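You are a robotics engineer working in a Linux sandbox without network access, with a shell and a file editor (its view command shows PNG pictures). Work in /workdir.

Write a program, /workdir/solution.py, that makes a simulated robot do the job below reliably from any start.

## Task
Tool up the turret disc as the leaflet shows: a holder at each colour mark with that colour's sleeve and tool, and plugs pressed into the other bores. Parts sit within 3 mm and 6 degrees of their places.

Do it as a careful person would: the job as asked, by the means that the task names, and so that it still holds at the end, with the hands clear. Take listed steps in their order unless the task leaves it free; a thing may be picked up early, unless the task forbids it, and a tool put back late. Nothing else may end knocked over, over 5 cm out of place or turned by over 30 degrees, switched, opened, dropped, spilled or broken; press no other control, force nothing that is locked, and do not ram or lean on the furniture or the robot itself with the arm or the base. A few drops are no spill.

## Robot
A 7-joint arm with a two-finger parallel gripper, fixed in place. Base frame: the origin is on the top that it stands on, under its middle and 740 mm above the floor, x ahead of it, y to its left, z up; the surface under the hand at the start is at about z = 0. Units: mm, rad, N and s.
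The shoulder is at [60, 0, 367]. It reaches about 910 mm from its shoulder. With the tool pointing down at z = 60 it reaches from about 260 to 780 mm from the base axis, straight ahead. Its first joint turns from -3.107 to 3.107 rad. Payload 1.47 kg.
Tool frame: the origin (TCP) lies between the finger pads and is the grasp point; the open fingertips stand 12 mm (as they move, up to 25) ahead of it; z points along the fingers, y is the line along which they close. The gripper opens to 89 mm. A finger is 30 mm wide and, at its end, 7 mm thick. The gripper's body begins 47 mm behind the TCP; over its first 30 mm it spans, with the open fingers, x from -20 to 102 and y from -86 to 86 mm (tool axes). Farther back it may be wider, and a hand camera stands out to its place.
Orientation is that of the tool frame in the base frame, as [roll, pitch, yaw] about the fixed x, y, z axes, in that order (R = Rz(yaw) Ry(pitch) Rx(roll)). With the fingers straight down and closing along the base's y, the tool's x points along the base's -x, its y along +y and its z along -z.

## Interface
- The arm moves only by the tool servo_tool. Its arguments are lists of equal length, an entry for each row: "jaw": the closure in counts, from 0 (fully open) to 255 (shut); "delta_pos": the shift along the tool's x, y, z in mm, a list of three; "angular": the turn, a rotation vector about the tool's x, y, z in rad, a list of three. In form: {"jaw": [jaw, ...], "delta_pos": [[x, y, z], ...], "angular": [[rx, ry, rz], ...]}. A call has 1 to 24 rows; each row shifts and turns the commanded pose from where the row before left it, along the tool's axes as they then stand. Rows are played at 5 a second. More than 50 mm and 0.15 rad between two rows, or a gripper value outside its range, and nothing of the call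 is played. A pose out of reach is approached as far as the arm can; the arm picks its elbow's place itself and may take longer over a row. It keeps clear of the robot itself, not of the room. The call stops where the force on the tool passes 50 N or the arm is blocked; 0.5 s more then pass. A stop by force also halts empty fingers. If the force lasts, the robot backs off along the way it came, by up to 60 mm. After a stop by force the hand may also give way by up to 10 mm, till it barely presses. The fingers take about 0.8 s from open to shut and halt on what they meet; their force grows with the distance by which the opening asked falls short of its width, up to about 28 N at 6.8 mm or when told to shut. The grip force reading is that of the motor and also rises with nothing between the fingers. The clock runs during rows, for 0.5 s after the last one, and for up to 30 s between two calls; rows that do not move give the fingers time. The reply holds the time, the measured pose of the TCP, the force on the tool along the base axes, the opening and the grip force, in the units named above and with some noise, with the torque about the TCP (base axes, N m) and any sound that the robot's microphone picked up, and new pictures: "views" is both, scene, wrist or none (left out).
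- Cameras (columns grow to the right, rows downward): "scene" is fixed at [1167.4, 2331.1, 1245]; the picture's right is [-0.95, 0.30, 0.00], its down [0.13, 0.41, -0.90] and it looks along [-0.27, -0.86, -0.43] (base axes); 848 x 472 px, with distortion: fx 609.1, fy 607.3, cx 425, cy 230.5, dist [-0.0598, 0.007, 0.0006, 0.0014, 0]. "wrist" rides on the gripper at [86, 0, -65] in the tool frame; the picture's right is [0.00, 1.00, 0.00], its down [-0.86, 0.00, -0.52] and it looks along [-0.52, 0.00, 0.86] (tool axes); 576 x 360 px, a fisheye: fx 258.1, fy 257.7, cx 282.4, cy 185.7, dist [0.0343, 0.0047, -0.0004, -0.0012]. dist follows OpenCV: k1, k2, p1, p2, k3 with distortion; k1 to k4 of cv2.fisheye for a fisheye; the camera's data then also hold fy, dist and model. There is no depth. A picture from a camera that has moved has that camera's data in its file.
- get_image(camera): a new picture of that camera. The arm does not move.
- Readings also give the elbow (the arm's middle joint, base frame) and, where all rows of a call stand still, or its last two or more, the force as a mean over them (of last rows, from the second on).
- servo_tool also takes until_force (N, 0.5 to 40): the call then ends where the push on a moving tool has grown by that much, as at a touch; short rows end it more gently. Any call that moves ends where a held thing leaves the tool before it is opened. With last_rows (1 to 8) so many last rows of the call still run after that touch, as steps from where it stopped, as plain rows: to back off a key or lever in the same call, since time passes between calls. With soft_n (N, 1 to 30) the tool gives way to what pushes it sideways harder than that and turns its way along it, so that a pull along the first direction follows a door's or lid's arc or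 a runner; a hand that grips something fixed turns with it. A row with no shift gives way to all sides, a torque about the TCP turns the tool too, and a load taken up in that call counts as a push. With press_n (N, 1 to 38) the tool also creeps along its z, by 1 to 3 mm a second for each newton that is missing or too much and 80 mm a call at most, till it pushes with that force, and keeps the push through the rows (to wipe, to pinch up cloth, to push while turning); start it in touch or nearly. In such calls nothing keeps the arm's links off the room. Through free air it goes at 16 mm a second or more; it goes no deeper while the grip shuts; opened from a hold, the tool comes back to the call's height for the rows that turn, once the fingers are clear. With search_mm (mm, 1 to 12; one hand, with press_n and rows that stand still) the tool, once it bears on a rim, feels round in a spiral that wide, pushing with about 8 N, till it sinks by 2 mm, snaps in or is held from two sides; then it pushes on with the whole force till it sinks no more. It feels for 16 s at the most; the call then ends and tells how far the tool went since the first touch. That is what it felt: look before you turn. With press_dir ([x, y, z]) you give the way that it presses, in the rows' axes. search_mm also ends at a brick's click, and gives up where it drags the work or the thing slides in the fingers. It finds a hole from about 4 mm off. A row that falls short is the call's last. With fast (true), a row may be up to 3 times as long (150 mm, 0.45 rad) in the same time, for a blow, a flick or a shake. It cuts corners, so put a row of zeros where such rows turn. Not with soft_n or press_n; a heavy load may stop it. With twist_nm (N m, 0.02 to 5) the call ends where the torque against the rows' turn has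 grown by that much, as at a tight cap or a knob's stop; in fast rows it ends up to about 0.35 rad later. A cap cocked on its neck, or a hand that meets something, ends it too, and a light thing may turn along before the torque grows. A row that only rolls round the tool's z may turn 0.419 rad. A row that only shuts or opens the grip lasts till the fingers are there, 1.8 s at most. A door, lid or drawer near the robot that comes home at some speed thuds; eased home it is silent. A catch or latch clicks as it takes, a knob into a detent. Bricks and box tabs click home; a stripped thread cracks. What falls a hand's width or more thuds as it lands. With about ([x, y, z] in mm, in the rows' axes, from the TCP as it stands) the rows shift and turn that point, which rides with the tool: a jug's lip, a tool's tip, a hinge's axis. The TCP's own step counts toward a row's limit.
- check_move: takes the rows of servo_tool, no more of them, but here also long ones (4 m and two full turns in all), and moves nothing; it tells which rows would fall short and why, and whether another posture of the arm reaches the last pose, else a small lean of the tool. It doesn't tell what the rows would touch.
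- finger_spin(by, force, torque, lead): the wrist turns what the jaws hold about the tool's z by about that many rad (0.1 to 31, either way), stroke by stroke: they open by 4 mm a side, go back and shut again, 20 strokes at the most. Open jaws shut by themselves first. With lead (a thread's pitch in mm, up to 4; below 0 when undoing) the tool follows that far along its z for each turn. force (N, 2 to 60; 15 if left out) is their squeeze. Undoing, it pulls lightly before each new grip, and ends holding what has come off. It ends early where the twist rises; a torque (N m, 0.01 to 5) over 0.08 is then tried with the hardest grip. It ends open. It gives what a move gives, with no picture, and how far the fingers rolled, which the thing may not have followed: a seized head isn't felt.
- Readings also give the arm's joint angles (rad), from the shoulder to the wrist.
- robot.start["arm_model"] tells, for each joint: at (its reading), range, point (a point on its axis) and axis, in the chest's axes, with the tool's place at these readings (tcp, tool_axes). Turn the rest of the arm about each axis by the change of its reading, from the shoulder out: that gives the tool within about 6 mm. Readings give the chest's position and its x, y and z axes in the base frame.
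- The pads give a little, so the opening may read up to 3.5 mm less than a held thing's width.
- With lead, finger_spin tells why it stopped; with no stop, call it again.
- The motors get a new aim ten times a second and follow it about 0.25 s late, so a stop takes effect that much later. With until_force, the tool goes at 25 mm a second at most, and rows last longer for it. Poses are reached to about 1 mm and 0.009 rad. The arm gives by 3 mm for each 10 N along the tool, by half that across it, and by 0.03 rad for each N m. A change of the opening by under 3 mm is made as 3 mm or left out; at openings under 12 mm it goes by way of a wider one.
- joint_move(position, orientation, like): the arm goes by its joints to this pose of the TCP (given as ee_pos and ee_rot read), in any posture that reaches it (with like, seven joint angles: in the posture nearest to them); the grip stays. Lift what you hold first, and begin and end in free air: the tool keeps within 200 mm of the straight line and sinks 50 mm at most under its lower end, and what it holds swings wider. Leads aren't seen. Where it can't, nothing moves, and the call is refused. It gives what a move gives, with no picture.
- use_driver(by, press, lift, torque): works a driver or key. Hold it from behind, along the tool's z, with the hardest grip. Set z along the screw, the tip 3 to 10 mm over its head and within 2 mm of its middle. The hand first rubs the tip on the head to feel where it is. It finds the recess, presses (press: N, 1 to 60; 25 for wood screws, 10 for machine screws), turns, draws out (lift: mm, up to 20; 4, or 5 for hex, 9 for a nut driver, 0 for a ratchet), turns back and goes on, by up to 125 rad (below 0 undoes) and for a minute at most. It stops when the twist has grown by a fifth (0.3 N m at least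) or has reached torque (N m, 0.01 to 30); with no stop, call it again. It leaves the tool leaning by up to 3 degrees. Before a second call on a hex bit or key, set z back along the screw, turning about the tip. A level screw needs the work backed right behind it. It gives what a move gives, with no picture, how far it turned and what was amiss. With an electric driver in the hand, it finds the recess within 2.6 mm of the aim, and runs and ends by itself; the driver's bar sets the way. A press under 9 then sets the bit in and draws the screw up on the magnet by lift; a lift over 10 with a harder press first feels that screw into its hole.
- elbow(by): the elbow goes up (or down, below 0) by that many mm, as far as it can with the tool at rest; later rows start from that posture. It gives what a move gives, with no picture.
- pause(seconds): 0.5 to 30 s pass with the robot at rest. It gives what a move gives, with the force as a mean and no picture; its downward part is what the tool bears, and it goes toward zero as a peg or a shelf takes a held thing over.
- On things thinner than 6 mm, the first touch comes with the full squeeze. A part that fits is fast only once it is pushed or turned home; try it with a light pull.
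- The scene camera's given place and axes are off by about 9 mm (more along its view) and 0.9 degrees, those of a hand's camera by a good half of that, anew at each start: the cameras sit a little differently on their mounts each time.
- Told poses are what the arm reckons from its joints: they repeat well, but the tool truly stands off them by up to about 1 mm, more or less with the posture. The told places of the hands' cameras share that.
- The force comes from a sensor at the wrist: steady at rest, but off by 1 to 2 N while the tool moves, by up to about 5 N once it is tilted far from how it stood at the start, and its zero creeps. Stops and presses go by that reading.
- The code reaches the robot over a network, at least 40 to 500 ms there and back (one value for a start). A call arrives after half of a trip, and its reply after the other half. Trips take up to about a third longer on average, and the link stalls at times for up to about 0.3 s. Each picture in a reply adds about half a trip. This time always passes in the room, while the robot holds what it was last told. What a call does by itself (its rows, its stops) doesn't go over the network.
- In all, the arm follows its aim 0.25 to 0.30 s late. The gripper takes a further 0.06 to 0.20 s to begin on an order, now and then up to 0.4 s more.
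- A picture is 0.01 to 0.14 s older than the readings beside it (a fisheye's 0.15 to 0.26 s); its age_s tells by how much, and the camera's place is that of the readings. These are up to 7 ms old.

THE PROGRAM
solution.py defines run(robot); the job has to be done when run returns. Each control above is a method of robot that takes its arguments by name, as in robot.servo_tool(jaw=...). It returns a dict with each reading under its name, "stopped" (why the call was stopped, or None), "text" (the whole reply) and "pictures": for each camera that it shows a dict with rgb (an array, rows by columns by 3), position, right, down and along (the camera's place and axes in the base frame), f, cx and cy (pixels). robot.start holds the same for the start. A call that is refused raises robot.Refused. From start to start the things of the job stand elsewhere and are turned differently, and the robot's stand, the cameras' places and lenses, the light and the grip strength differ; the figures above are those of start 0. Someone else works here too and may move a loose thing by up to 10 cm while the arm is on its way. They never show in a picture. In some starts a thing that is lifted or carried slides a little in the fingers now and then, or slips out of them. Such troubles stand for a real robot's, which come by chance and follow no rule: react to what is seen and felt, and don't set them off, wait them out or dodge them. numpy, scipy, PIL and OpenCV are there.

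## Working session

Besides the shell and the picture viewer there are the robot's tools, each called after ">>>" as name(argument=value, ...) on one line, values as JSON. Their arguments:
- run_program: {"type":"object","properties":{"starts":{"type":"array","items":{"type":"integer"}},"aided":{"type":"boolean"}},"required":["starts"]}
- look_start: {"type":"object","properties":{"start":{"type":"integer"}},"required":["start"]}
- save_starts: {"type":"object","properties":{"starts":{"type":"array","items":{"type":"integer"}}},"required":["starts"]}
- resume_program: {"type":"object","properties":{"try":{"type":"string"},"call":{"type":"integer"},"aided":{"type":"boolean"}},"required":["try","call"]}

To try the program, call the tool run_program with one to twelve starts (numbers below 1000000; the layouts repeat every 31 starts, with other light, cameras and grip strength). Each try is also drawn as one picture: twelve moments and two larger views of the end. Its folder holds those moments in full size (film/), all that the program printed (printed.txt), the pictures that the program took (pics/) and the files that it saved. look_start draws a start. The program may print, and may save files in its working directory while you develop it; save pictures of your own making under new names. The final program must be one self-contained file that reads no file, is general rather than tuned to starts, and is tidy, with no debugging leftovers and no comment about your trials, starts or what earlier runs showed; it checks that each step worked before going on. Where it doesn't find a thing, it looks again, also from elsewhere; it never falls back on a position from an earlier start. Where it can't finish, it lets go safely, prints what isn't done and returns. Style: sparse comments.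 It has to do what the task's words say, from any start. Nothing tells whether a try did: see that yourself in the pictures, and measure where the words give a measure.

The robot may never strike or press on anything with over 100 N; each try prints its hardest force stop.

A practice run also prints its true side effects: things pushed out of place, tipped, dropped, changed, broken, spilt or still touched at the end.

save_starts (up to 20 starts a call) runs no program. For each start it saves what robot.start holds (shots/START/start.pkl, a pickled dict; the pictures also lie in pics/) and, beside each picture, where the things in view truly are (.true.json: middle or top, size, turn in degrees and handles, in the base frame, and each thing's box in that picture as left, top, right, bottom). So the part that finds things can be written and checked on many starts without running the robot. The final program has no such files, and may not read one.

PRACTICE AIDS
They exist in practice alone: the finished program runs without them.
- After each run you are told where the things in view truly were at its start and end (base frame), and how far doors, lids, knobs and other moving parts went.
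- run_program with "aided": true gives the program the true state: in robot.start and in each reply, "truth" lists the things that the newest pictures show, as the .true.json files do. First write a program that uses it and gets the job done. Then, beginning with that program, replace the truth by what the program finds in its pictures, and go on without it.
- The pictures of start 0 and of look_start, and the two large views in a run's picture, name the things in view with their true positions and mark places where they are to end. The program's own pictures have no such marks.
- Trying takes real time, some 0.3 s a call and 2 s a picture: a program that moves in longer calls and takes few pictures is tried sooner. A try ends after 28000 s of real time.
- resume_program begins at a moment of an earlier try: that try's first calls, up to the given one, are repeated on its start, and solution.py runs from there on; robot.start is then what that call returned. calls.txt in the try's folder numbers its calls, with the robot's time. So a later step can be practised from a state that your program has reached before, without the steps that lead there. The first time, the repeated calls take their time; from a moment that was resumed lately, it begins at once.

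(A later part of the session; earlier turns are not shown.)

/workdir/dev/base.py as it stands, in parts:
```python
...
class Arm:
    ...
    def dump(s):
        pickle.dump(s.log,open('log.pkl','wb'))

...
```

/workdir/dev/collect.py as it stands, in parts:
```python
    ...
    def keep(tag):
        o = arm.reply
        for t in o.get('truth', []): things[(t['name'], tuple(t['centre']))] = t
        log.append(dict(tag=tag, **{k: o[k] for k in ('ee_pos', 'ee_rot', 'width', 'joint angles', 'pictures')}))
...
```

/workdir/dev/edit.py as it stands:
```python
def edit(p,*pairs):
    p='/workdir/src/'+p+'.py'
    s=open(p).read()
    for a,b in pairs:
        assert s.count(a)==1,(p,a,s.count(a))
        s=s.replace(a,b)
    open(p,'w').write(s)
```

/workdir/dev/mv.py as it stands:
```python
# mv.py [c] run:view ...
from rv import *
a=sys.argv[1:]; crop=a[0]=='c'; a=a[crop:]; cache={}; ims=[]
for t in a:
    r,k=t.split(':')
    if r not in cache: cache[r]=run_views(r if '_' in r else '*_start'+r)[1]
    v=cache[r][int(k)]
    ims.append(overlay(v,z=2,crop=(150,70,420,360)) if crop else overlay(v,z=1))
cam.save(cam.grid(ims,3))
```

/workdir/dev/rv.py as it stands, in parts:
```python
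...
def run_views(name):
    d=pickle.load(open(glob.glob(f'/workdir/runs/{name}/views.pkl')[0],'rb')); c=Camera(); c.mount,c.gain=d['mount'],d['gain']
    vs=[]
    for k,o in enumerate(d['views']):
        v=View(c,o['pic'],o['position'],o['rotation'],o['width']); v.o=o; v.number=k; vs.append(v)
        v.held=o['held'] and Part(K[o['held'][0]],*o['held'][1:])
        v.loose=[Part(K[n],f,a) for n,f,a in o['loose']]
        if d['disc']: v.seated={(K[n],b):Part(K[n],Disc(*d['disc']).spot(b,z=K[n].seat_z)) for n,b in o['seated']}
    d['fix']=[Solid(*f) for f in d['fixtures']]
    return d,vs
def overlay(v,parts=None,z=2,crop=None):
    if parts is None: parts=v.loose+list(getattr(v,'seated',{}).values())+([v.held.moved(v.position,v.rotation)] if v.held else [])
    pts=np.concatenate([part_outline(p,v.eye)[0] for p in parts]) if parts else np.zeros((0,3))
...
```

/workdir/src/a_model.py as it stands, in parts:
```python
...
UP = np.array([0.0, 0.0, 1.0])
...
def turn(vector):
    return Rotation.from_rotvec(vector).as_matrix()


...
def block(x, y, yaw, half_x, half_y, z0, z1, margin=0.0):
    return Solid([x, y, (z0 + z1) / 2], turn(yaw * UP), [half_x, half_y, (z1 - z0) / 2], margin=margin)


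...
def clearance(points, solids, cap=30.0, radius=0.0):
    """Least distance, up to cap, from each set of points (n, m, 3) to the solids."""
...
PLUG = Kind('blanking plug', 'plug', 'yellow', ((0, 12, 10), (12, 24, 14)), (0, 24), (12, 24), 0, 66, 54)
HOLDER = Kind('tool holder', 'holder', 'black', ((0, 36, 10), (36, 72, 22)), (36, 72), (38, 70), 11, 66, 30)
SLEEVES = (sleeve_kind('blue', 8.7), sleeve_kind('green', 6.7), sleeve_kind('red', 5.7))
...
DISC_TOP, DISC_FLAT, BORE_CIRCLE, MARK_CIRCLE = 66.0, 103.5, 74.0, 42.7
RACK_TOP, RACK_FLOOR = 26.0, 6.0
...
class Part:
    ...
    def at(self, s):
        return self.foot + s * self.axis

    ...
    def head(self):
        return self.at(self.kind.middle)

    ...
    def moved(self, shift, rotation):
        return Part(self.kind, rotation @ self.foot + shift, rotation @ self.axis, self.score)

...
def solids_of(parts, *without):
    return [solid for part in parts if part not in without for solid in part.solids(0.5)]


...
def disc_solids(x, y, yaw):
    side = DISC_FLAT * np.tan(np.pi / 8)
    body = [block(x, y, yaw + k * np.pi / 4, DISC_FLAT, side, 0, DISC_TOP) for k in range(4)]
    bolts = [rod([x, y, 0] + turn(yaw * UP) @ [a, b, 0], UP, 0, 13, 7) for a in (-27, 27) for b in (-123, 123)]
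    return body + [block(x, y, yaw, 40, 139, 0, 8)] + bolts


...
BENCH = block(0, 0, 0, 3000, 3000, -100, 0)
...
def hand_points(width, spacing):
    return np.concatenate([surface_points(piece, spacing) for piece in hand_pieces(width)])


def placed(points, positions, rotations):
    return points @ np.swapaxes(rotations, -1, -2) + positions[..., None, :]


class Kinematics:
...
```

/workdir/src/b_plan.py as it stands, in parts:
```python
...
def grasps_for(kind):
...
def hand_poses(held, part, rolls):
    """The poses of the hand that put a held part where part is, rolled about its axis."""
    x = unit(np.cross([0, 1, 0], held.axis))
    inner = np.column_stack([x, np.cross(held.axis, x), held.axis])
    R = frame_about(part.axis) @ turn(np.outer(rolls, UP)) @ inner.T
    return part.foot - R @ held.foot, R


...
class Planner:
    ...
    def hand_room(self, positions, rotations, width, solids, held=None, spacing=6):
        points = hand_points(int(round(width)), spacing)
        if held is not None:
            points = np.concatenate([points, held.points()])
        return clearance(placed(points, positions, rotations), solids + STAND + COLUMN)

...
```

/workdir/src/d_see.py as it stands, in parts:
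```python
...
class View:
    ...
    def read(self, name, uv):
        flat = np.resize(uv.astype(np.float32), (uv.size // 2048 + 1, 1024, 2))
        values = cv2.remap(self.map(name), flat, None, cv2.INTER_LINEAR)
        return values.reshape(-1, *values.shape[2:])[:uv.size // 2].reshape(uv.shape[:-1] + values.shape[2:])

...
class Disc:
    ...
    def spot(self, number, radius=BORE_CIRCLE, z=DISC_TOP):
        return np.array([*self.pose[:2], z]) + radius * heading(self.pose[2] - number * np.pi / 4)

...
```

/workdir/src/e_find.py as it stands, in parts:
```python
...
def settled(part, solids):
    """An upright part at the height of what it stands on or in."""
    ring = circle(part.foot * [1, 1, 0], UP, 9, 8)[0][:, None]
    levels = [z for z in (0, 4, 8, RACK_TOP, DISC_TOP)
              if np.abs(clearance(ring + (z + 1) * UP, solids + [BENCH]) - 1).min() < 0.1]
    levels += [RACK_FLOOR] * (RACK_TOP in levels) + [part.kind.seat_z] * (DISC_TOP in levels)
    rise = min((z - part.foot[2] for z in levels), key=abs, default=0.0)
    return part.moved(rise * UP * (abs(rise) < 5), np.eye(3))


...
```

View /workdir/dev/v.png

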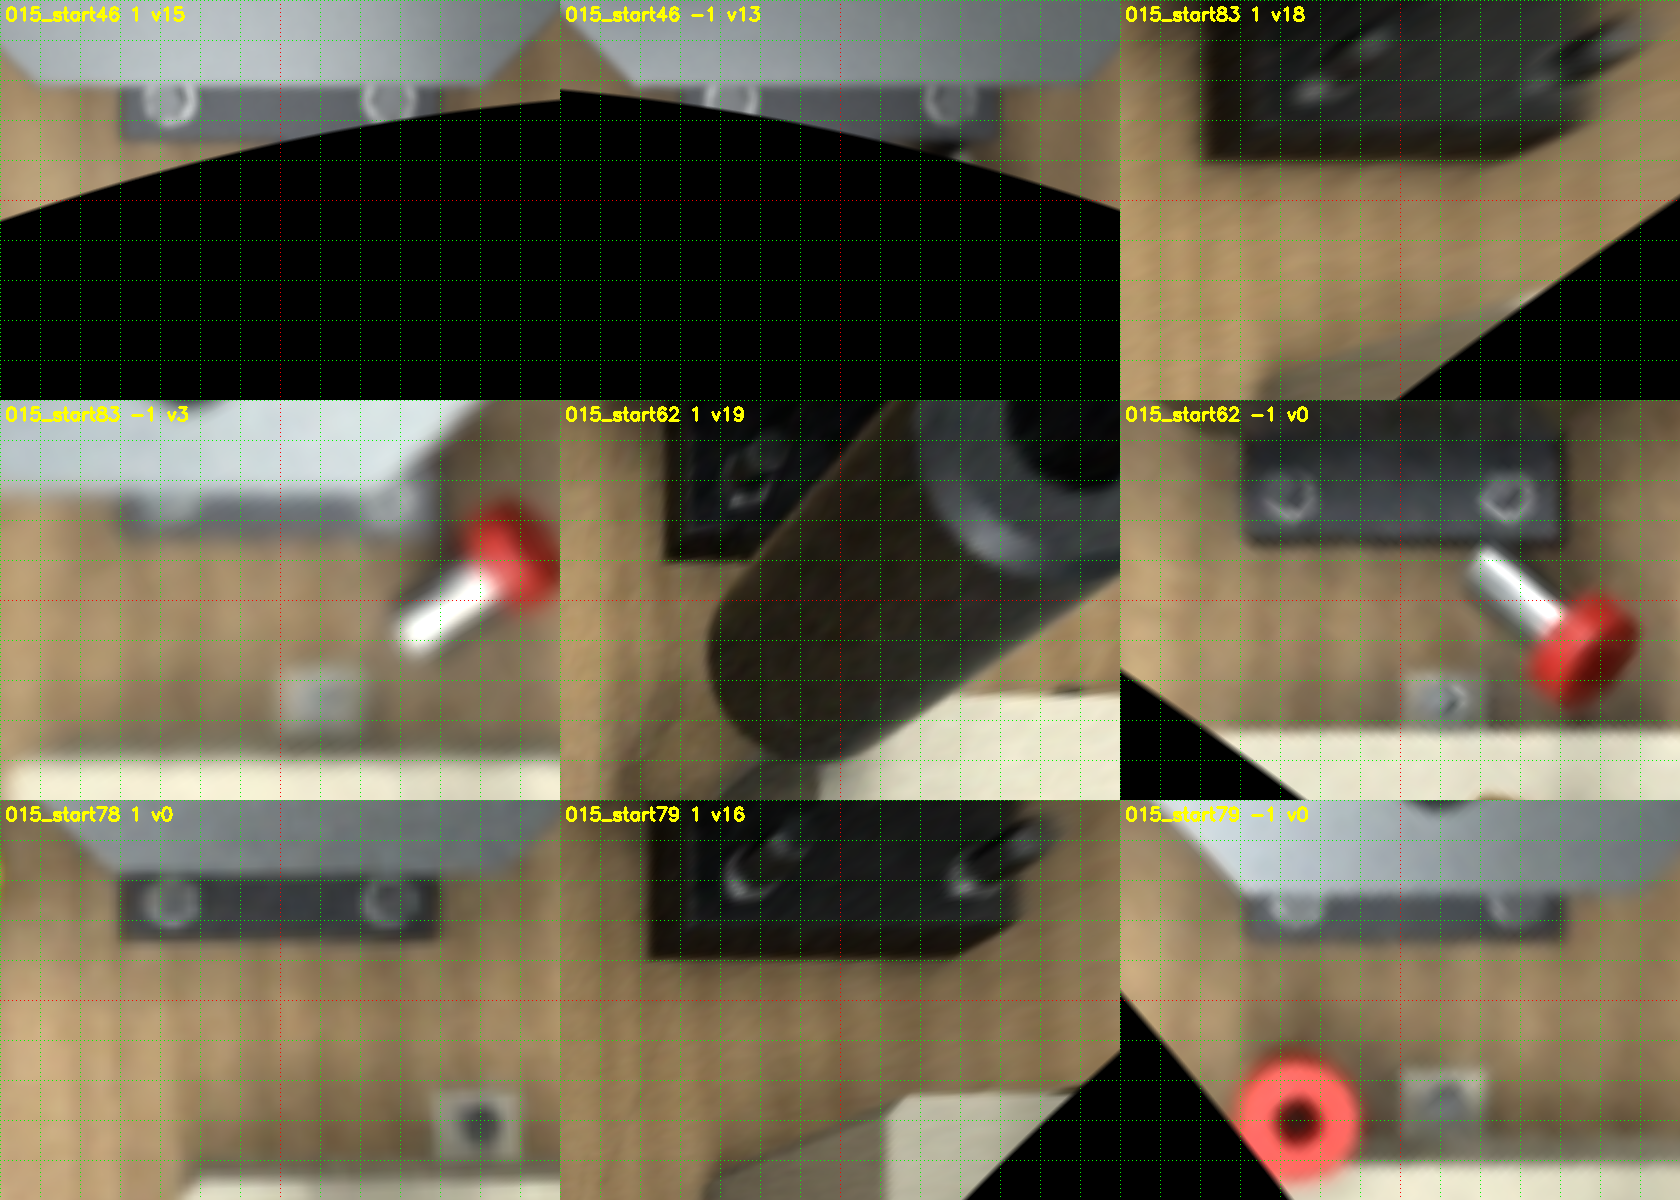

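```bash
cd /workdir/dev; python3 - <<'EOF'
from edit import edit
edit('a_model',("UP, 0, 13, 7) for a in (-27, 27) for b in (-123, 123)]","UP, 0, 16, 7) for a in (-27.5, 27.5) for b in (-115, 115)]"),
("block(x, y, yaw, 40, 139, 0, 8)]","block(x, y, yaw, 40, 125.5, 0, 10)]"))
edit('e_find',("for z in (0, 4, 8, RACK_TOP, DISC_TOP)","for z in (0, 4, 10, RACK_TOP, DISC_TOP)"))
s=open('rv.py').read()
s=s.replace("    return d,vs\n","""    if d['disc']:
        k=[i for i,f in enumerate(d['fix']) if abs(f.half[0]-DISC_FLAT)<1e-6]
        if k: d['fix'][k[0]:k[0]+9]=disc_solids(*d['disc'][0])
    return d,vs
""")
open('rv.py','w').write(s)
EOF
cat > lie2.py <<'EOF'
from rv import *
for r in sys.argv[1:]:
    d,vs=run_views(r); pl=Planner(Kinematics(d['start'])); disc=Disc(*d['disc'])
    v0=[v for v in vs if len(v.loose)>=14][0]
    p=[p for p in v0.loose if p.kind.name=='red sleeve'][0]
    print(r,p.foot,p.axis)
    full=[Part(PLUG if k not in disc.marks.values() else HOLDER,disc.spot(k,z=54 if k not in disc.marks.values() else 30)) for k in range(8)]+[Part(k,disc.spot(disc.marks[k.colour],z=74)) for k in SLEEVES[:2]]
    for label,others in (('start',[q for q in v0.loose if q is not p]),('full',[q for q in v0.loose if q.kind.group=='tool']+full)):
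        sol=d['fix']+solids_of(others)
        for skews,tips in (((0,),(0,)),((0,),range(-24,25,6)),((-30,-15,0,15,30),(0,)),((-30,-15,0,15,30),range(-24,25,8))):
          res=[]
          for skew in skews:
            Rz=turn(np.radians(skew)*UP); ps=p.moved(p.head-Rz@p.head,Rz)
            for g in grasps_for(p.kind):
                if abs(g.held.axis[2])>0.8: continue
                rolls=np.radians([s*90+t for s in (-1,1) for t in tips])
                P,R=hand_poses(g.held,ps,rolls); keep=R[:,2,2]<0.15
                if not keep.any(): continue
                P,R,ro=P[keep],R[keep],rolls[keep]
                w=int(35+abs(skew)*0.3)
                low=clearance(placed(hand_points(w,16),P,R),[BENCH]); k=low>0.7
                if not k.any(): continue
                room=pl.hand_room(P[k],R[k],w,sol,spacing=8)
                for a,b,c in zip(room,ro[k],R[k]): res.append((round(float(a),1),skew,round(np.degrees(np.arctan2(g.held.axis[0],-g.held.axis[2]))),round(np.degrees(b)),g.held.head.round(0).tolist()))
          res.sort(reverse=True); print('  ',label,len(skews),len(tips),res[:2],flush=True)
EOF
(OMP_NUM_THREADS=1 python3 lie2.py 015_start46 015_start83 > f1.txt &  OMP_NUM_THREADS=1 python3 lie2.py 015_start62 015_start78 > f2.txt; wait); cat f1.txt f2.txt
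```

```text
015_start46 [ 120.89 -290.54    9.5 ] [-0.88 -0.45  0.1 ]
   start 1 1 [(-0.9, 0, 90, 90, [10.0, 0.0, 21.0]), (-0.9, 0, -90, -90, [-10.0, 0.0, 21.0])]
   start 1 9 [(0.5, 0, 75, 72, [10.0, 0.0, 21.0]), (0.5, 0, -75, -108, [-10.0, 0.0, 21.0])]
   start 5 1 [(3.3, -30, 90, 90, [10.0, 0.0, 21.0]), (3.3, -30, -90, -90, [-10.0, 0.0, 21.0])]
   start 5 7 [(6.4, -30, -90, -98, [-10.0, 0.0, 21.0]), (6.3, -30, 90, 82, [10.0, 0.0, 21.0])]
   full 1 1 [(-0.9, 0, 90, 90, [10.0, 0.0, 21.0]), (-2.1, 0, 75, 90, [10.0, 0.0, 21.0])]
   full 1 9 [(0.5, 0, 75, 72, [10.0, 0.0, 21.0]), (0.5, 0, -75, -108, [-10.0, 0.0, 21.0])]
   full 5 1 [(3.3, -30, 90, 90, [10.0, 0.0, 21.0]), (3.3, -30, -90, -90, [-10.0, 0.0, 21.0])]
   full 5 7 [(6.4, -30, -90, -98, [-10.0, 0.0, 21.0]), (6.3, -30, 90, 82, [10.0, 0.0, 21.0])]
015_start83 [300.23 105.63   9.5 ] [0.83 0.54 0.1 ]
   start 1 1 [(-6.8, 0, 110, 90, [6.0, 0.0, 21.0]), (-6.8, 0, -110, -90, [-6.0, 0.0, 21.0])]
   start 1 9 [(0.2, 0, 90, 108, [-6.0, 0.0, 21.0]), (0.2, 0, 75, 108, [10.0, 0.0, 21.0])]
   start 5 1 [(0.8, -30, -62, -90, [10.0, 0.0, 21.0]), (-0.4, -30, 62, 90, [-6.0, 0.0, 21.0])]
   start 5 7 [(2.0, 30, 90, 106, [6.0, 0.0, 21.0]), (1.6, -30, 75, 98, [-10.0, 0.0, 21.0])]
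   full 1 1 [(-7.6, 0, 135, 90, [-10.0, 0.0, 21.0]), (-7.8, 0, 75, 90, [10.0, 0.0, 21.0])]
   full 1 9 [(0.2, 0, 90, 108, [-6.0, 0.0, 21.0]), (0.2, 0, 75, 108, [10.0, 0.0, 21.0])]
   full 5 1 [(0.8, -30, -62, -90, [10.0, 0.0, 21.0]), (-0.4, -30, 62, 90, [-6.0, 0.0, 21.0])]
   full 5 7 [(2.0, 30, 90, 106, [6.0, 0.0, 21.0]), (1.6, -30, 75, 98, [-10.0, 0.0, 21.0])]
015_start62 [359.8 -52.4   9.5] [ 0.06 -0.99  0.1 ]
   start 1 1 [(-4.6, 0, 90, 90, [10.0, 0.0, 21.0]), (-4.6, 0, -90, -90, [-10.0, 0.0, 21.0])]
   start 1 9 [(-0.8, 0, 62, 72, [10.0, 0.0, 21.0]), (-0.8, 0, -62, -108, [-10.0, 0.0, 21.0])]
   start 5 1 [(4.6, -30, 90, 90, [10.0, 0.0, 21.0]), (4.6, -30, -90, -90, [-10.0, 0.0, 21.0])]
   start 5 7 [(6.7, -30, 75, 74, [10.0, 0.0, 21.0]), (6.7, -30, -75, -106, [-10.0, 0.0, 21.0])]
   full 1 1 [(-4.6, 0, 90, 90, [10.0, 0.0, 21.0]), (-4.6, 0, -90, -90, [-10.0, 0.0, 21.0])]
   full 1 9 [(-0.8, 0, 62, 72, [10.0, 0.0, 21.0]), (-0.8, 0, -62, -108, [-10.0, 0.0, 21.0])]
   full 5 1 [(4.3, -30, 75, 90, [10.0, 0.0, 21.0]), (4.3, -30, -75, -90, [-10.0, 0.0, 21.0])]
   full 5 7 [(6.7, -30, 75, 74, [10.0, 0.0, 21.0]), (6.7, -30, -75, -106, [-10.0, 0.0, 21.0])]
015_start78 [ 116.03 -297.29    9.5 ] [ 0.21 -0.97  0.1 ]
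   start 1 1 [(-1.4, 0, 62, 90, [-10.0, 0.0, 21.0]), (-1.4, 0, -62, -90, [10.0, 0.0, 21.0])]
   start 1 9 [(5.2, 0, 75, 102, [-10.0, 0.0, 21.0]), (5.2, 0, -75, -78, [10.0, 0.0, 21.0])]
   start 5 1 [(8.4, -15, 62, 90, [-10.0, 0.0, 21.0]), (8.4, -15, -62, -90, [10.0, 0.0, 21.0])]
   start 5 7 [(8.4, -15, 62, 90, [-10.0, 0.0, 21.0]), (8.4, -15, -62, -90, [10.0, 0.0, 21.0])]
   full 1 1 [(-1.4, 0, 62, 90, [-10.0, 0.0, 21.0]), (-1.4, 0, -62, -90, [10.0, 0.0, 21.0])]
   full 1 9 [(5.2, 0, 75, 102, [-10.0, 0.0, 21.0]), (5.2, 0, -75, -78, [10.0, 0.0, 21.0])]
   full 5 1 [(8.4, -15, 62, 90, [-10.0, 0.0, 21.0]), (8.4, -15, -62, -90, [10.0, 0.0, 21.0])]
   full 5 7 [(8.4, -15, 62, 90, [-10.0, 0.0, 21.0]), (8.4, -15, -62, -90, [10.0, 0.0, 21.0])]
```

```bash
cd /workdir; grep -n "STEP reamer" -A32 runs/015_start85/log.txt | cut -c1-230 | head -70; grep -h "inserted foot" runs/015_*/log.txt | awk '{print}' | cut -c1-90 | head -0; grep -h -A14 "STEP \(core\|twist\|spot\)" runs/015_start79/log.txt | cut -c1-200
```

```text
311: 509 1066.8 == STEP reamer 2
312- 509 1066.8 pick reamer f[-121.3 -251.     6. ] a[0. 0. 1.] s0.85 
313-        held reamer f[  0.   0. 114.] a[ 0.  0. -1.] s0.00 short 0.0 cost 0.5 
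314-        pick yaw -125 tz [ 0.  0. -1.] w 26 lift 26 c 0.4 q [-2.2 -0.   0.   2.8 -0.   0.4 -0. ] out [0. 0. 1.] away [0. 0. 1.] 
315-        put  yaw -95 tz [ 0.  0. -1.] w 26 lift 48 c 0.1 q [-1.6 -0.1  0.   2.7 -0.   0.6  0. ] out [0. 0. 1.] away [0. 0. 1.]
316- 513 1073.5   refit v126 reamer [ 0.4 -0.   0. ] ang 0.0 0.75
317- 516 1079.0   refit v127 reamer [ 0.3 -0.3  0. ] ang 0.0 0.78
318- 522 1091.6   held v128 dfoot [-5.3  0.3 11.6] dhead [-6.5  0.1 11.6] ang 1.3 0.89 w 11.6 0s
319- 524 1094.8   held v129 dfoot [ 0.  -0.4 -0.2] dhead [-0.2 -0.4 -0.2] ang 0.2 0.89 w 11.6 0s
320- 524 1094.8   drift v129 [0.1 0.3 0.1]
321- 526 1099.2   held v130 dfoot [ 0.3 -0.1  0. ] dhead [ 0.2 -0.1  0. ] ang 0.2 0.86 w 11.6 0s
322- 526 1099.2   drift v130 [ 0.1 -0.   0.1]
323- 528 1103.1     stop: stopped in row 9: the force on the tool changed by as much as was asked; the commanded pose now lies on the ro [] [  41.4 -357.7  226.5] F [0.1 0.5 0.5] w 11.6
324- 528 1103.1   inserted foot [ 1.1 -0.6 29.1] F [0.1 0.5 0.5]
325- 529 1104.7     stop:  ['heard: thud'] [  41.3 -357.7  226.4] F [0.1 0.5 0. ] w 26.0
326- 531 1109.1   drift v131 [-0.2  0.3 -0.1]
327- 531 1109.1   seen proud -2.4 v131
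328- 531 1109.1 fit done 60s
329- 531 1109.1 == STEP spot drill 0
330- 531 1109.1 pick spot drill f[ -81.8 -289.6    6. ] a[0. 0. 1.] s0.73 
331-        held spot drill f[ 0.  0. 83.] a[ 0.  0. -1.] s0.00 short 0.0 cost 0.5 
332-        pick yaw -115 tz [ 0.  0. -1.] w 24 lift 26 c 0.4 q [-2.   0.1  0.   2.8 -0.   0.2 -0. ] out [0. 0. 1.] away [0. 0. 1.] 
333-        put  yaw -90 tz [ 0.  0. -1.] w 24 lift 48 c 0.1 q [-1.6  0.2  0.   2.3 -0.   0.6 -0. ] out [0. 0. 1.] away [0. 0. 1.]
334- 534 1114.2   refit v132 spot drill [0.4 0.2 0. ] ang 0.0 0.71
335- 537 1119.4   refit v133 spot drill [-0.  -0.6  0. ] ang 0.0 0.73
336- 543 1132.2   held v134 dfoot [-0.8  0.1 -0.2] dhead [-0.4  0.1 -0.2] ang -0.4 0.83 w 10.0 0s
337- 543 1132.2   drift v134 [ 0.4 -0.5  0.4]
338- 545 1136.8   held v135 dfoot [ 0.3 -0.   0.2] dhead [ 0.3 -0.   0.2] ang 0.1 0.83 w 10.0 0s
339- 545 1136.8   drift v135 [-0.  -0.1  0.6]
340- 547 1142.6   inserted foot [ 0.1 -1.1 -0.1] F [0.  2.8 6.2]
341- 550 1149.1   drift v136 [ 0.2 -0.1  0.5]
342- 550 1149.1   seen proud -0.8 v136
343- 550 1149.1 fit done 55s
--
345: 561 1171.2 == STEP reamer 2
346- 561 1171.2   !! fit no reamer is to be seen
347- 561 1171.2 SURVEY
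348- 596 1238.5 review 14
349- 596 1238.5 loose 16s True 15 
350-        reamer f[  -5.8 -256.2    2.4] a[0.999 0.042 0.006] s0.73
351: 596 1238.5 == STEP reamer 2
352- 596 1238.5   !! fit the reamer cannot be gripped where it is
353- 596 1238.5 SURVEY
354- 631 1322.6 review 14
355- 631 1322.6 loose 21s True 15 
356-        reamer f[  -4.9 -259.3    6. ] a[0.999 0.052 0.   ] s0.77
357: 631 1322.6 == STEP reamer 2
358- 631 1322.6   !! fit the reamer cannot be gripped where it is
359- 631 1322.6 SURVEY
360- 666 1410.1 review 14
361- 666 1410.1 loose 17s True 15 
362-        reamer f[  -5.5 -256.9    2.9] a[ 0.999  0.052 -0.003] s0.74
363: 666 1410.1 == STEP reamer 2
364- 666 1410.1   !! fit the reamer cannot be gripped where it is
365- 666 1410.1 SURVEY
366- 701 1497.0 review 14
367- 701 1497.0 loose 17s True 15 
368-        reamer f[  -5.4 -257.6    3.7] a[ 0.998  0.061 -0.017] s0.74
369: 701 1497.0 == STEP reamer 2
370- 701 1497.0   !! fit the reamer cannot be gripped where it is
371- 701 1497.0 SURVEY
372- 736 1582.2 review 14
373- 736 1582.2 loose 19s True 15 
374-        reamer f[  -5.2 -259.1    6. ] a[0.999 0.054 0.   ] s0.76
375- 739 1609.0 END 2524s
 347  667.3 == STEP core drill 6
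 347  667.3 pick core drill f[ 138.8 -234.1    6. ] a[0. 0. 1.] s0.80 
        held core drill f[  0.    0.  104.1] a[ 0.  0. -1.] s0.00 short 0.0 cost 1.5 
        pick yaw -100 tz [ 0.  0. -1.] w 34 lift 26 c 1.3 q [-1.2 -0.2 -0.   3.   0.   0.3  0.5] out [0. 0. 1.] away [0. 0. 1.] 
        put  yaw 15 tz [ 0.  0. -1.] w 34 lift 38 c 0.1 q [ 0.3 -0.  -0.   2.6  0.   0.6  0. ] out [0. 0. 1.] away [0. 0. 1.]
 352  676.4   refit v74 core drill [0.4 1.3 0. ] ang 0.0 0.38
 355  681.2   refit v75 core drill [0.4 0.7 0. ] ang 0.0 0.50
 362  693.6   held v76 dfoot [ 1.7  0.9 -0.1] dhead [ 2.   0.7 -0.1] ang -0.3 0.72 w 20.1 0s
 362  693.6   drift v76 [0.5 0.3 0.1]
 364  698.0   held v77 dfoot [ 0.1 -0.   0. ] dhead [ 0.1 -0.   0. ] ang 0.0 0.67 w 20.1 0s
 364  698.0   drift v77 [-0.1  0.5  0.4]
 367  703.9   inserted foot [ 1.6  1.5 -0.2] F [-2.1  0.7  3.6]
 370  710.0   drift v78 [0.2 0.4 0.2]
 370  710.0   seen proud -0.1 v78
 370  710.0 fit done 52s
 370  710.0 == STEP twist drill 4
 370  710.0 pick twist drill f[ 176.8 -196.1    6. ] a[0. 0. 1.] s0.86 
        held twist drill f[ 4.8  0.  90.2] a[-0.07   0.    -0.998] s0.00 short 0.0 cost 2.5 
        pick yaw -70 tz [-0.   0.1 -1. ] w 30 lift 26 c 1.5 q [-1.  -0.1 -0.   3.   0.   0.3  0.1] out [ 0.1 -0.4  0.9] away [0. 0. 1.] 
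        put  yaw 25 tz [-0.1 -0.  -1. ] w 30 lift 48 c 0.7 q [ 0.4 -0.3  0.   2.9 -0.   0.6 -0. ] out [0.4 0.2 0.9] away [0. 0. 1.]
 375  721.6   refit v79 twist drill [0.8 1.2 0. ] ang 0.0 0.77
 378  726.4   refit v80 twist drill [0.2 0.5 0. ] ang 0.0 0.81
 385  738.6   held v81 dfoot [-0.8  0.8 -0.5] dhead [-0.7  0.7 -0.5] ang -0.1 0.87 w 15.9 0s
 385  738.6   drift v81 [ 0.6 -0.8  0.5]
 387  742.7   held v82 dfoot [ 0.4  0.2 -0. ] dhead [ 0.1  0.2 -0. ] ang 0.3 0.89 w 15.9 0s
 387  742.7   drift v82 [ 0.4 -0.4  0.5]
 389  748.5     stop: stopped in row 19: the force on the tool changed by as much as was asked; the commanded pose now lies on the r [] [316.9 111.  162.4] F [-2.   1.8  0.2] w 15.9
 389  748.5   inserted foot [ 0.8 -0.5  0.2] F [-2.   1.8  0.2]
 392  754.1   drift v83 [ 0.4 -0.2  0.7]
 392  754.1   seen proud 0.3 v83
--
 415  798.9 == STEP spot drill 0
 415  798.9 pick spot drill f[ 254.6 -118.3    6. ] a[0. 0. 1.] s0.86 
        held spot drill f[ 0.  0. 83.] a[ 0.  0. -1.] s0.00 short 0.0 cost 2.2 
        pick yaw -30 tz [ 0.  0. -1.] w 24 lift 26 c 2.0 q [-0.5 -0.1 -0.   3.1 -0.   0.1 -0. ] out [0. 0. 1.] away [0. 0. 1.] 
        put  yaw -0 tz [ 0.  0. -1.] w 24 lift 48 c 0.1 q [ 0.  -0.  -0.   2.6  0.   0.5  0. ] out [0. 0. 1.] away [0. 0. 1.]
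 419  804.6   refit v89 spot drill [0.2 0.9 0. ] ang 0.0 0.85
 422  809.4   refit v90 spot drill [-0.3  1.1  0. ] ang 0.0 0.91
 428  821.2   held v91 dfoot [-0.1  0.5  0. ] dhead [-0.   0.4  0. ] ang -0.1 0.87 w 9.9 0s
 428  821.2   drift v91 [ 0.9  0.9 -0.7]
 430  825.4   held v92 dfoot [ 0.1  0.1 -0.1] dhead [-0.1  0.1 -0.1] ang 0.2 0.87 w 9.9 0s
 430  825.4   drift v92 [-0.1  0.8 -0.5]
 434  832.6   inserted foot [-0.2  0.8 -0.4] F [-3.3  1.1  3.9]
 437  838.5   drift v93 [ 0.3  0.8 -0.5]
 437  838.5   seen proud -0.1 v93
 437  838.5 fit done 62s
```

```bash
cd /workdir/dev; OMP_NUM_THREADS=1 python3 mv.py 015_start85:126 015_start85:127 015_start85:128 015_start85:129 015_start85:130 015_start85:131
```

```text
(no output)
```

View /workdir/dev/v.png

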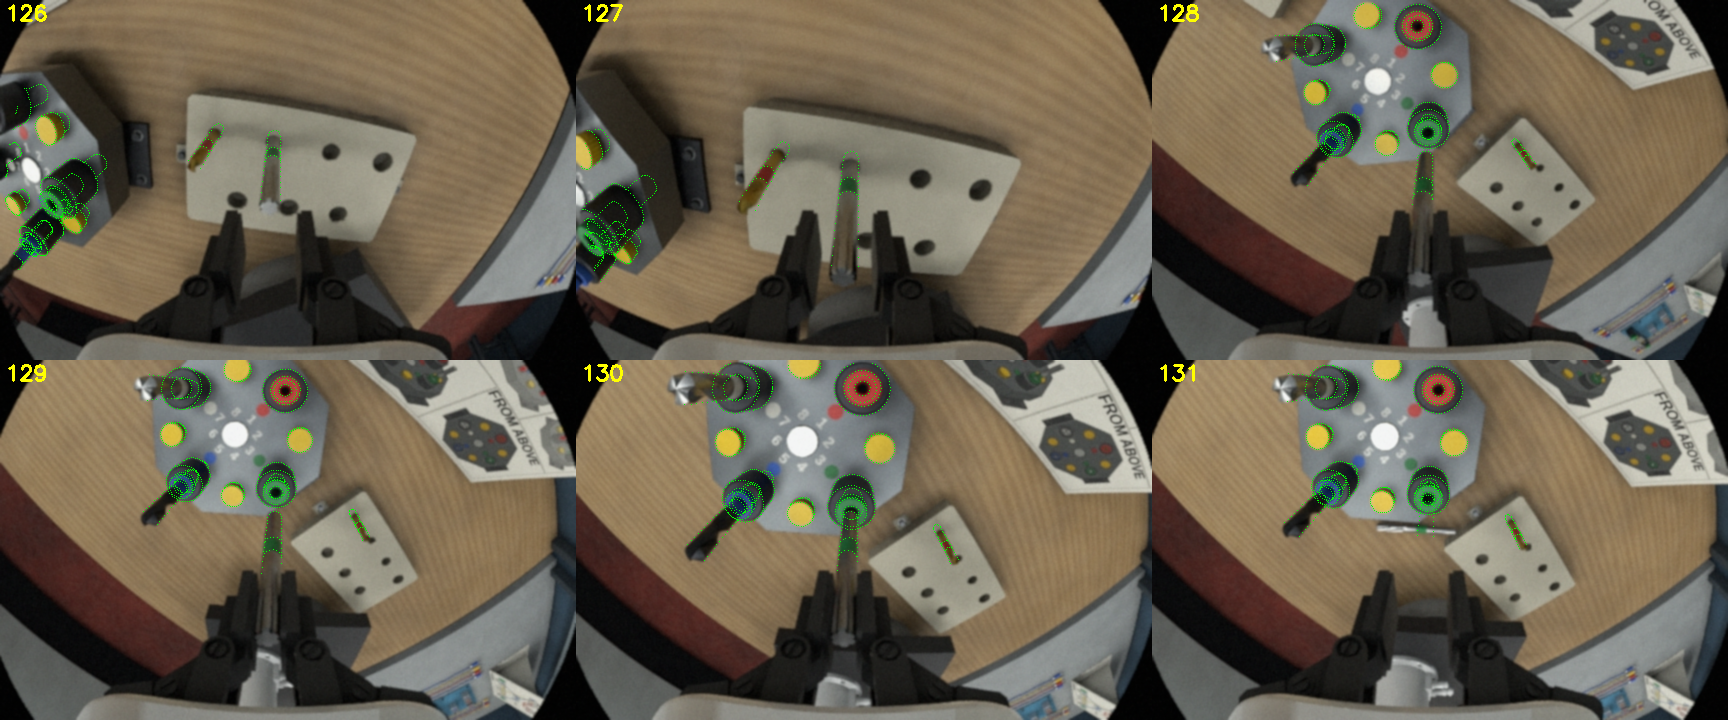

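```bash
cd /workdir/dev; cat > inh.py <<'EOF'
# in-hand estimate against truth
from rv import *
def true_held(v):
    k=v.held.kind; mid=v.held.moved(v.position,v.rotation).at(k.length/2)
    ts=[t for t in v.o['truth'] or [] if t['name']==k.name]
    if not ts: return None
    return min(ts,key=lambda t:np.linalg.norm(mid-t['centre']))
if __name__=='__main__':
  d,vs=run_views('015_start85')
  for k in (127,128,129,130):
    v=vs[k]; t=[t for t in v.o['truth'] if t['name']=='reamer'][0]; print(t); print((np.array(t['centre'])-v.position)@v.rotation, v.held and (v.held.at(60), v.held.axis))
EOF
OMP_NUM_THREADS=1 python3 inh.py
```

```text
{'name': 'reamer', 'centre': [-121.0, -251.0, 66.0], 'size': [12.0, 12.0, 120.0], 'yaw': 135.0, 'tilt': 0, 'foot_top_z': [6.0, 126.0]}
[ 0.56  0.87 54.29] None
{'name': 'reamer', 'centre': [41.0, -350.0, 232.0], 'size': [12.0, 12.0, 120.0], 'yaw': 165.0, 'tilt': 0, 'foot_top_z': [172.0, 292.0]}
[ 1.22  0.69 54.4 ] (array([ 0.54,  0.  , 54.2 ]), array([ 0., -0., -1.]))
{'name': 'reamer', 'centre': [41.0, -356.0, 243.0], 'size': [12.0, 12.0, 120.0], 'yaw': 175.0, 'tilt': 1, 'foot_top_z': [183.0, 304.0]}
[ 0.63  0.52 54.7 ] (array([-6.1 ,  0.09, 65.78]), array([-0.02, -0.  , -1.  ]))
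{'name': 'reamer', 'centre': [42.0, -356.0, 192.0], 'size': [12.0, 12.0, 120.0], 'yaw': 175.0, 'tilt': 1, 'foot_top_z': [132.0, 252.0]}
[ 0.88 -0.26 53.9 ] (array([-6.35, -0.35, 65.54]), array([-0.03, -0.  , -1.  ]))
```

```bash
cd /workdir/dev; cat > inh2.py <<'EOF'
# collect held views: prior, truth
from inh import *
out=[]
for r in sorted(glob.glob('/workdir/runs/01[2-9]_*/views.pkl')):
    name=r.split('/')[-2]; d,vs=run_views(name); first=None
    for v in vs:
        if v.held is None: first=None; continue
        if first is None: first=v.held
        t=true_held(v)
        if t is None: continue
        c=(np.array(t['centre'])-v.position)@v.rotation
        out.append(dict(run=name,k=v.number,pic=v.lens,position=v.position,rotation=v.rotation,width=v.width,mount=d['mount'],gain=d['gain'],kind=v.held.kind.name,
             prior=(v.held.foot,v.held.axis),first=(first.foot,first.axis),centre=c,tilt=t['tilt'],fz=t['foot_top_z'],seated=v.o['seated'],disc=d['disc']))
        e=c-first.at(first.kind.length/2); ptilt=np.degrees(np.arccos(np.clip((v.rotation@first.axis)[2],-1,1)))
        if np.linalg.norm(e)>2.5 or abs(ptilt-t['tilt'])>2.5: print(name,v.number,first.kind.name,'true-first',e.round(1),'down',(-UP@v.rotation).round(2),'tilt',t['tilt'],'%.0f'%ptilt,'prior-first',(v.held.at(first.kind.length/2)-first.at(first.kind.length/2)).round(1))
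print(len(out)); pickle.dump(out,open('held.pkl','wb'))
EOF
OMP_NUM_THREADS=1 python3 inh2.py; ls -la held.pkl
```

```text
012_start11 104 tool holder true-first [ 0.8 -0.5  0.2] down [0.61 0.   0.79] tilt 3 0 prior-first [1.2 0.5 0.3]
014_start3 69 red sleeve true-first [ 2.5  0.  -0.4] down [0.26 0.   0.97] tilt 90 90 prior-first [0. 0. 0.]
014_start3 70 red sleeve true-first [ 2.5 -0.5 -0.8] down [ 0.26 -0.    0.97] tilt 90 90 prior-first [ 3.   0.5 -1.1]
014_start5 54 tool holder true-first [-9.3  0.1 13.3] down [-0.6 -0.   0.8] tilt 1 0 prior-first [0. 0. 0.]
014_start5 55 tool holder true-first [-9.7  0.7 13.6] down [-0.82  0.    0.57] tilt 19 19 prior-first [-17.4   0.3   6.6]
014_start5 56 tool holder true-first [-10.1   0.3  13. ] down [-0.82 -0.    0.57] tilt 19 19 prior-first [-17.7   0.6   6.4]
015_start113 34 blanking plug true-first [-1.3 -0.3  4.1] down [-0.  0.  1.] tilt 0 0 prior-first [-0.4 -0.3 -0.2]
015_start46 59 blue sleeve true-first [-0.7  1.   0.5] down [ 0. -0.  1.] tilt 4 0 prior-first [0. 0. 0.]
015_start56 70 red sleeve true-first [-1.3  0.5  2.3] down [0. 0. 1.] tilt 3 0 prior-first [0. 0. 0.]
015_start56 71 red sleeve true-first [-1.2 -0.2  2.3] down [-0.06 -0.    1.  ] tilt 1 3 prior-first [-1.2  0.7  2.7]
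015_start56 72 red sleeve true-first [-1.1  0.   1.5] down [-0.06  0.01  1.  ] tilt 1 4 prior-first [-1.1  0.9  2.7]
015_start56 89 reamer true-first [-1.9  0.4 -0.1] down [ 0.11 -0.    0.99] tilt 7 2 prior-first [-7.1  0.2  8.4]
015_start62 21 blanking plug true-first [ 0.7 -0.2  3.2] down [-0. -0.  1.] tilt 0 0 prior-first [0. 0. 0.]
015_start62 22 blanking plug true-first [0.8 0.  2.5] down [-0.02 -0.    1.  ] tilt 1 1 prior-first [-0.2  0.5  3.9]
015_start62 23 blanking plug true-first [ 0.4 -0.1  3.3] down [-0.02 -0.    1.  ] tilt 1 1 prior-first [-0.1  0.6  3.8]
015_start62 42 tool holder true-first [-1.1  0.4  7. ] down [ 0. -0.  1.] tilt 1 1 prior-first [0. 0. 0.]
015_start62 43 tool holder true-first [-1.5  0.3  7.1] down [-0.  0.  1.] tilt 1 0 prior-first [-2.1  0.6  8.9]
015_start62 44 tool holder true-first [-1.4  0.   7.2] down [-0.01  0.    1.  ] tilt 1 0 prior-first [-2.   0.4  8.9]
015_start79 65 green sleeve true-first [-0.3  0.7 -0.7] down [-0.07  0.    1.  ] tilt 5 0 prior-first [0. 0. 0.]
015_start79 66 green sleeve true-first [-0.4  1.2 -0.9] down [-0.15  0.    0.99] tilt 2 5 prior-first [-0.9  0.3 -1.2]
015_start79 67 green sleeve true-first [-0.4  1.6 -1. ] down [-0.15  0.    0.99] tilt 2 5 prior-first [-1.   0.4 -0.9]
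015_start83 36 blanking plug true-first [ 1.7 -0.2  5.1] down [0. 0. 1.] tilt 0 0 prior-first [ 0.6 -0.1  0.8]
015_start83 55 tool holder true-first [ 1.3  0.2 19.3] down [ 0. -0.  1.] tilt 1 0 prior-first [0. 0. 0.]
015_start83 56 tool holder true-first [ 1.1 -0.6 19.1] down [-0. -0.  1.] tilt 1 0 prior-first [-1.3  0.4 22.2]
015_start83 57 tool holder true-first [ 1.1  0.2 19.7] down [-0. -0.  1.] tilt 1 0 prior-first [-1.4 -0.4 22.3]
015_start83 58 tool holder true-first [-0.8 -0.3 19.6] down [-0.02  0.    1.  ] tilt 2 1 prior-first [-1.7 -0.5 22. ]
015_start85 89 red sleeve true-first [-1.6  0.6  0.7] down [-0.26  0.    0.97] tilt 87 90 prior-first [0. 0. 0.]
015_start85 90 red sleeve true-first [-1.2  0.4  0.3] down [-0.28  0.    0.96] tilt 88 91 prior-first [-4.2 -0.7  2.8]
015_start85 124 twist drill true-first [-1.9 -0.1 -0. ] down [ 0.02 -0.    1.  ] tilt 5 1 prior-first [-6.4 -0.4 11.1]
435
-rw-r--r-- 1 agent agent 271036150 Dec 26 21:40 held.pkl
```

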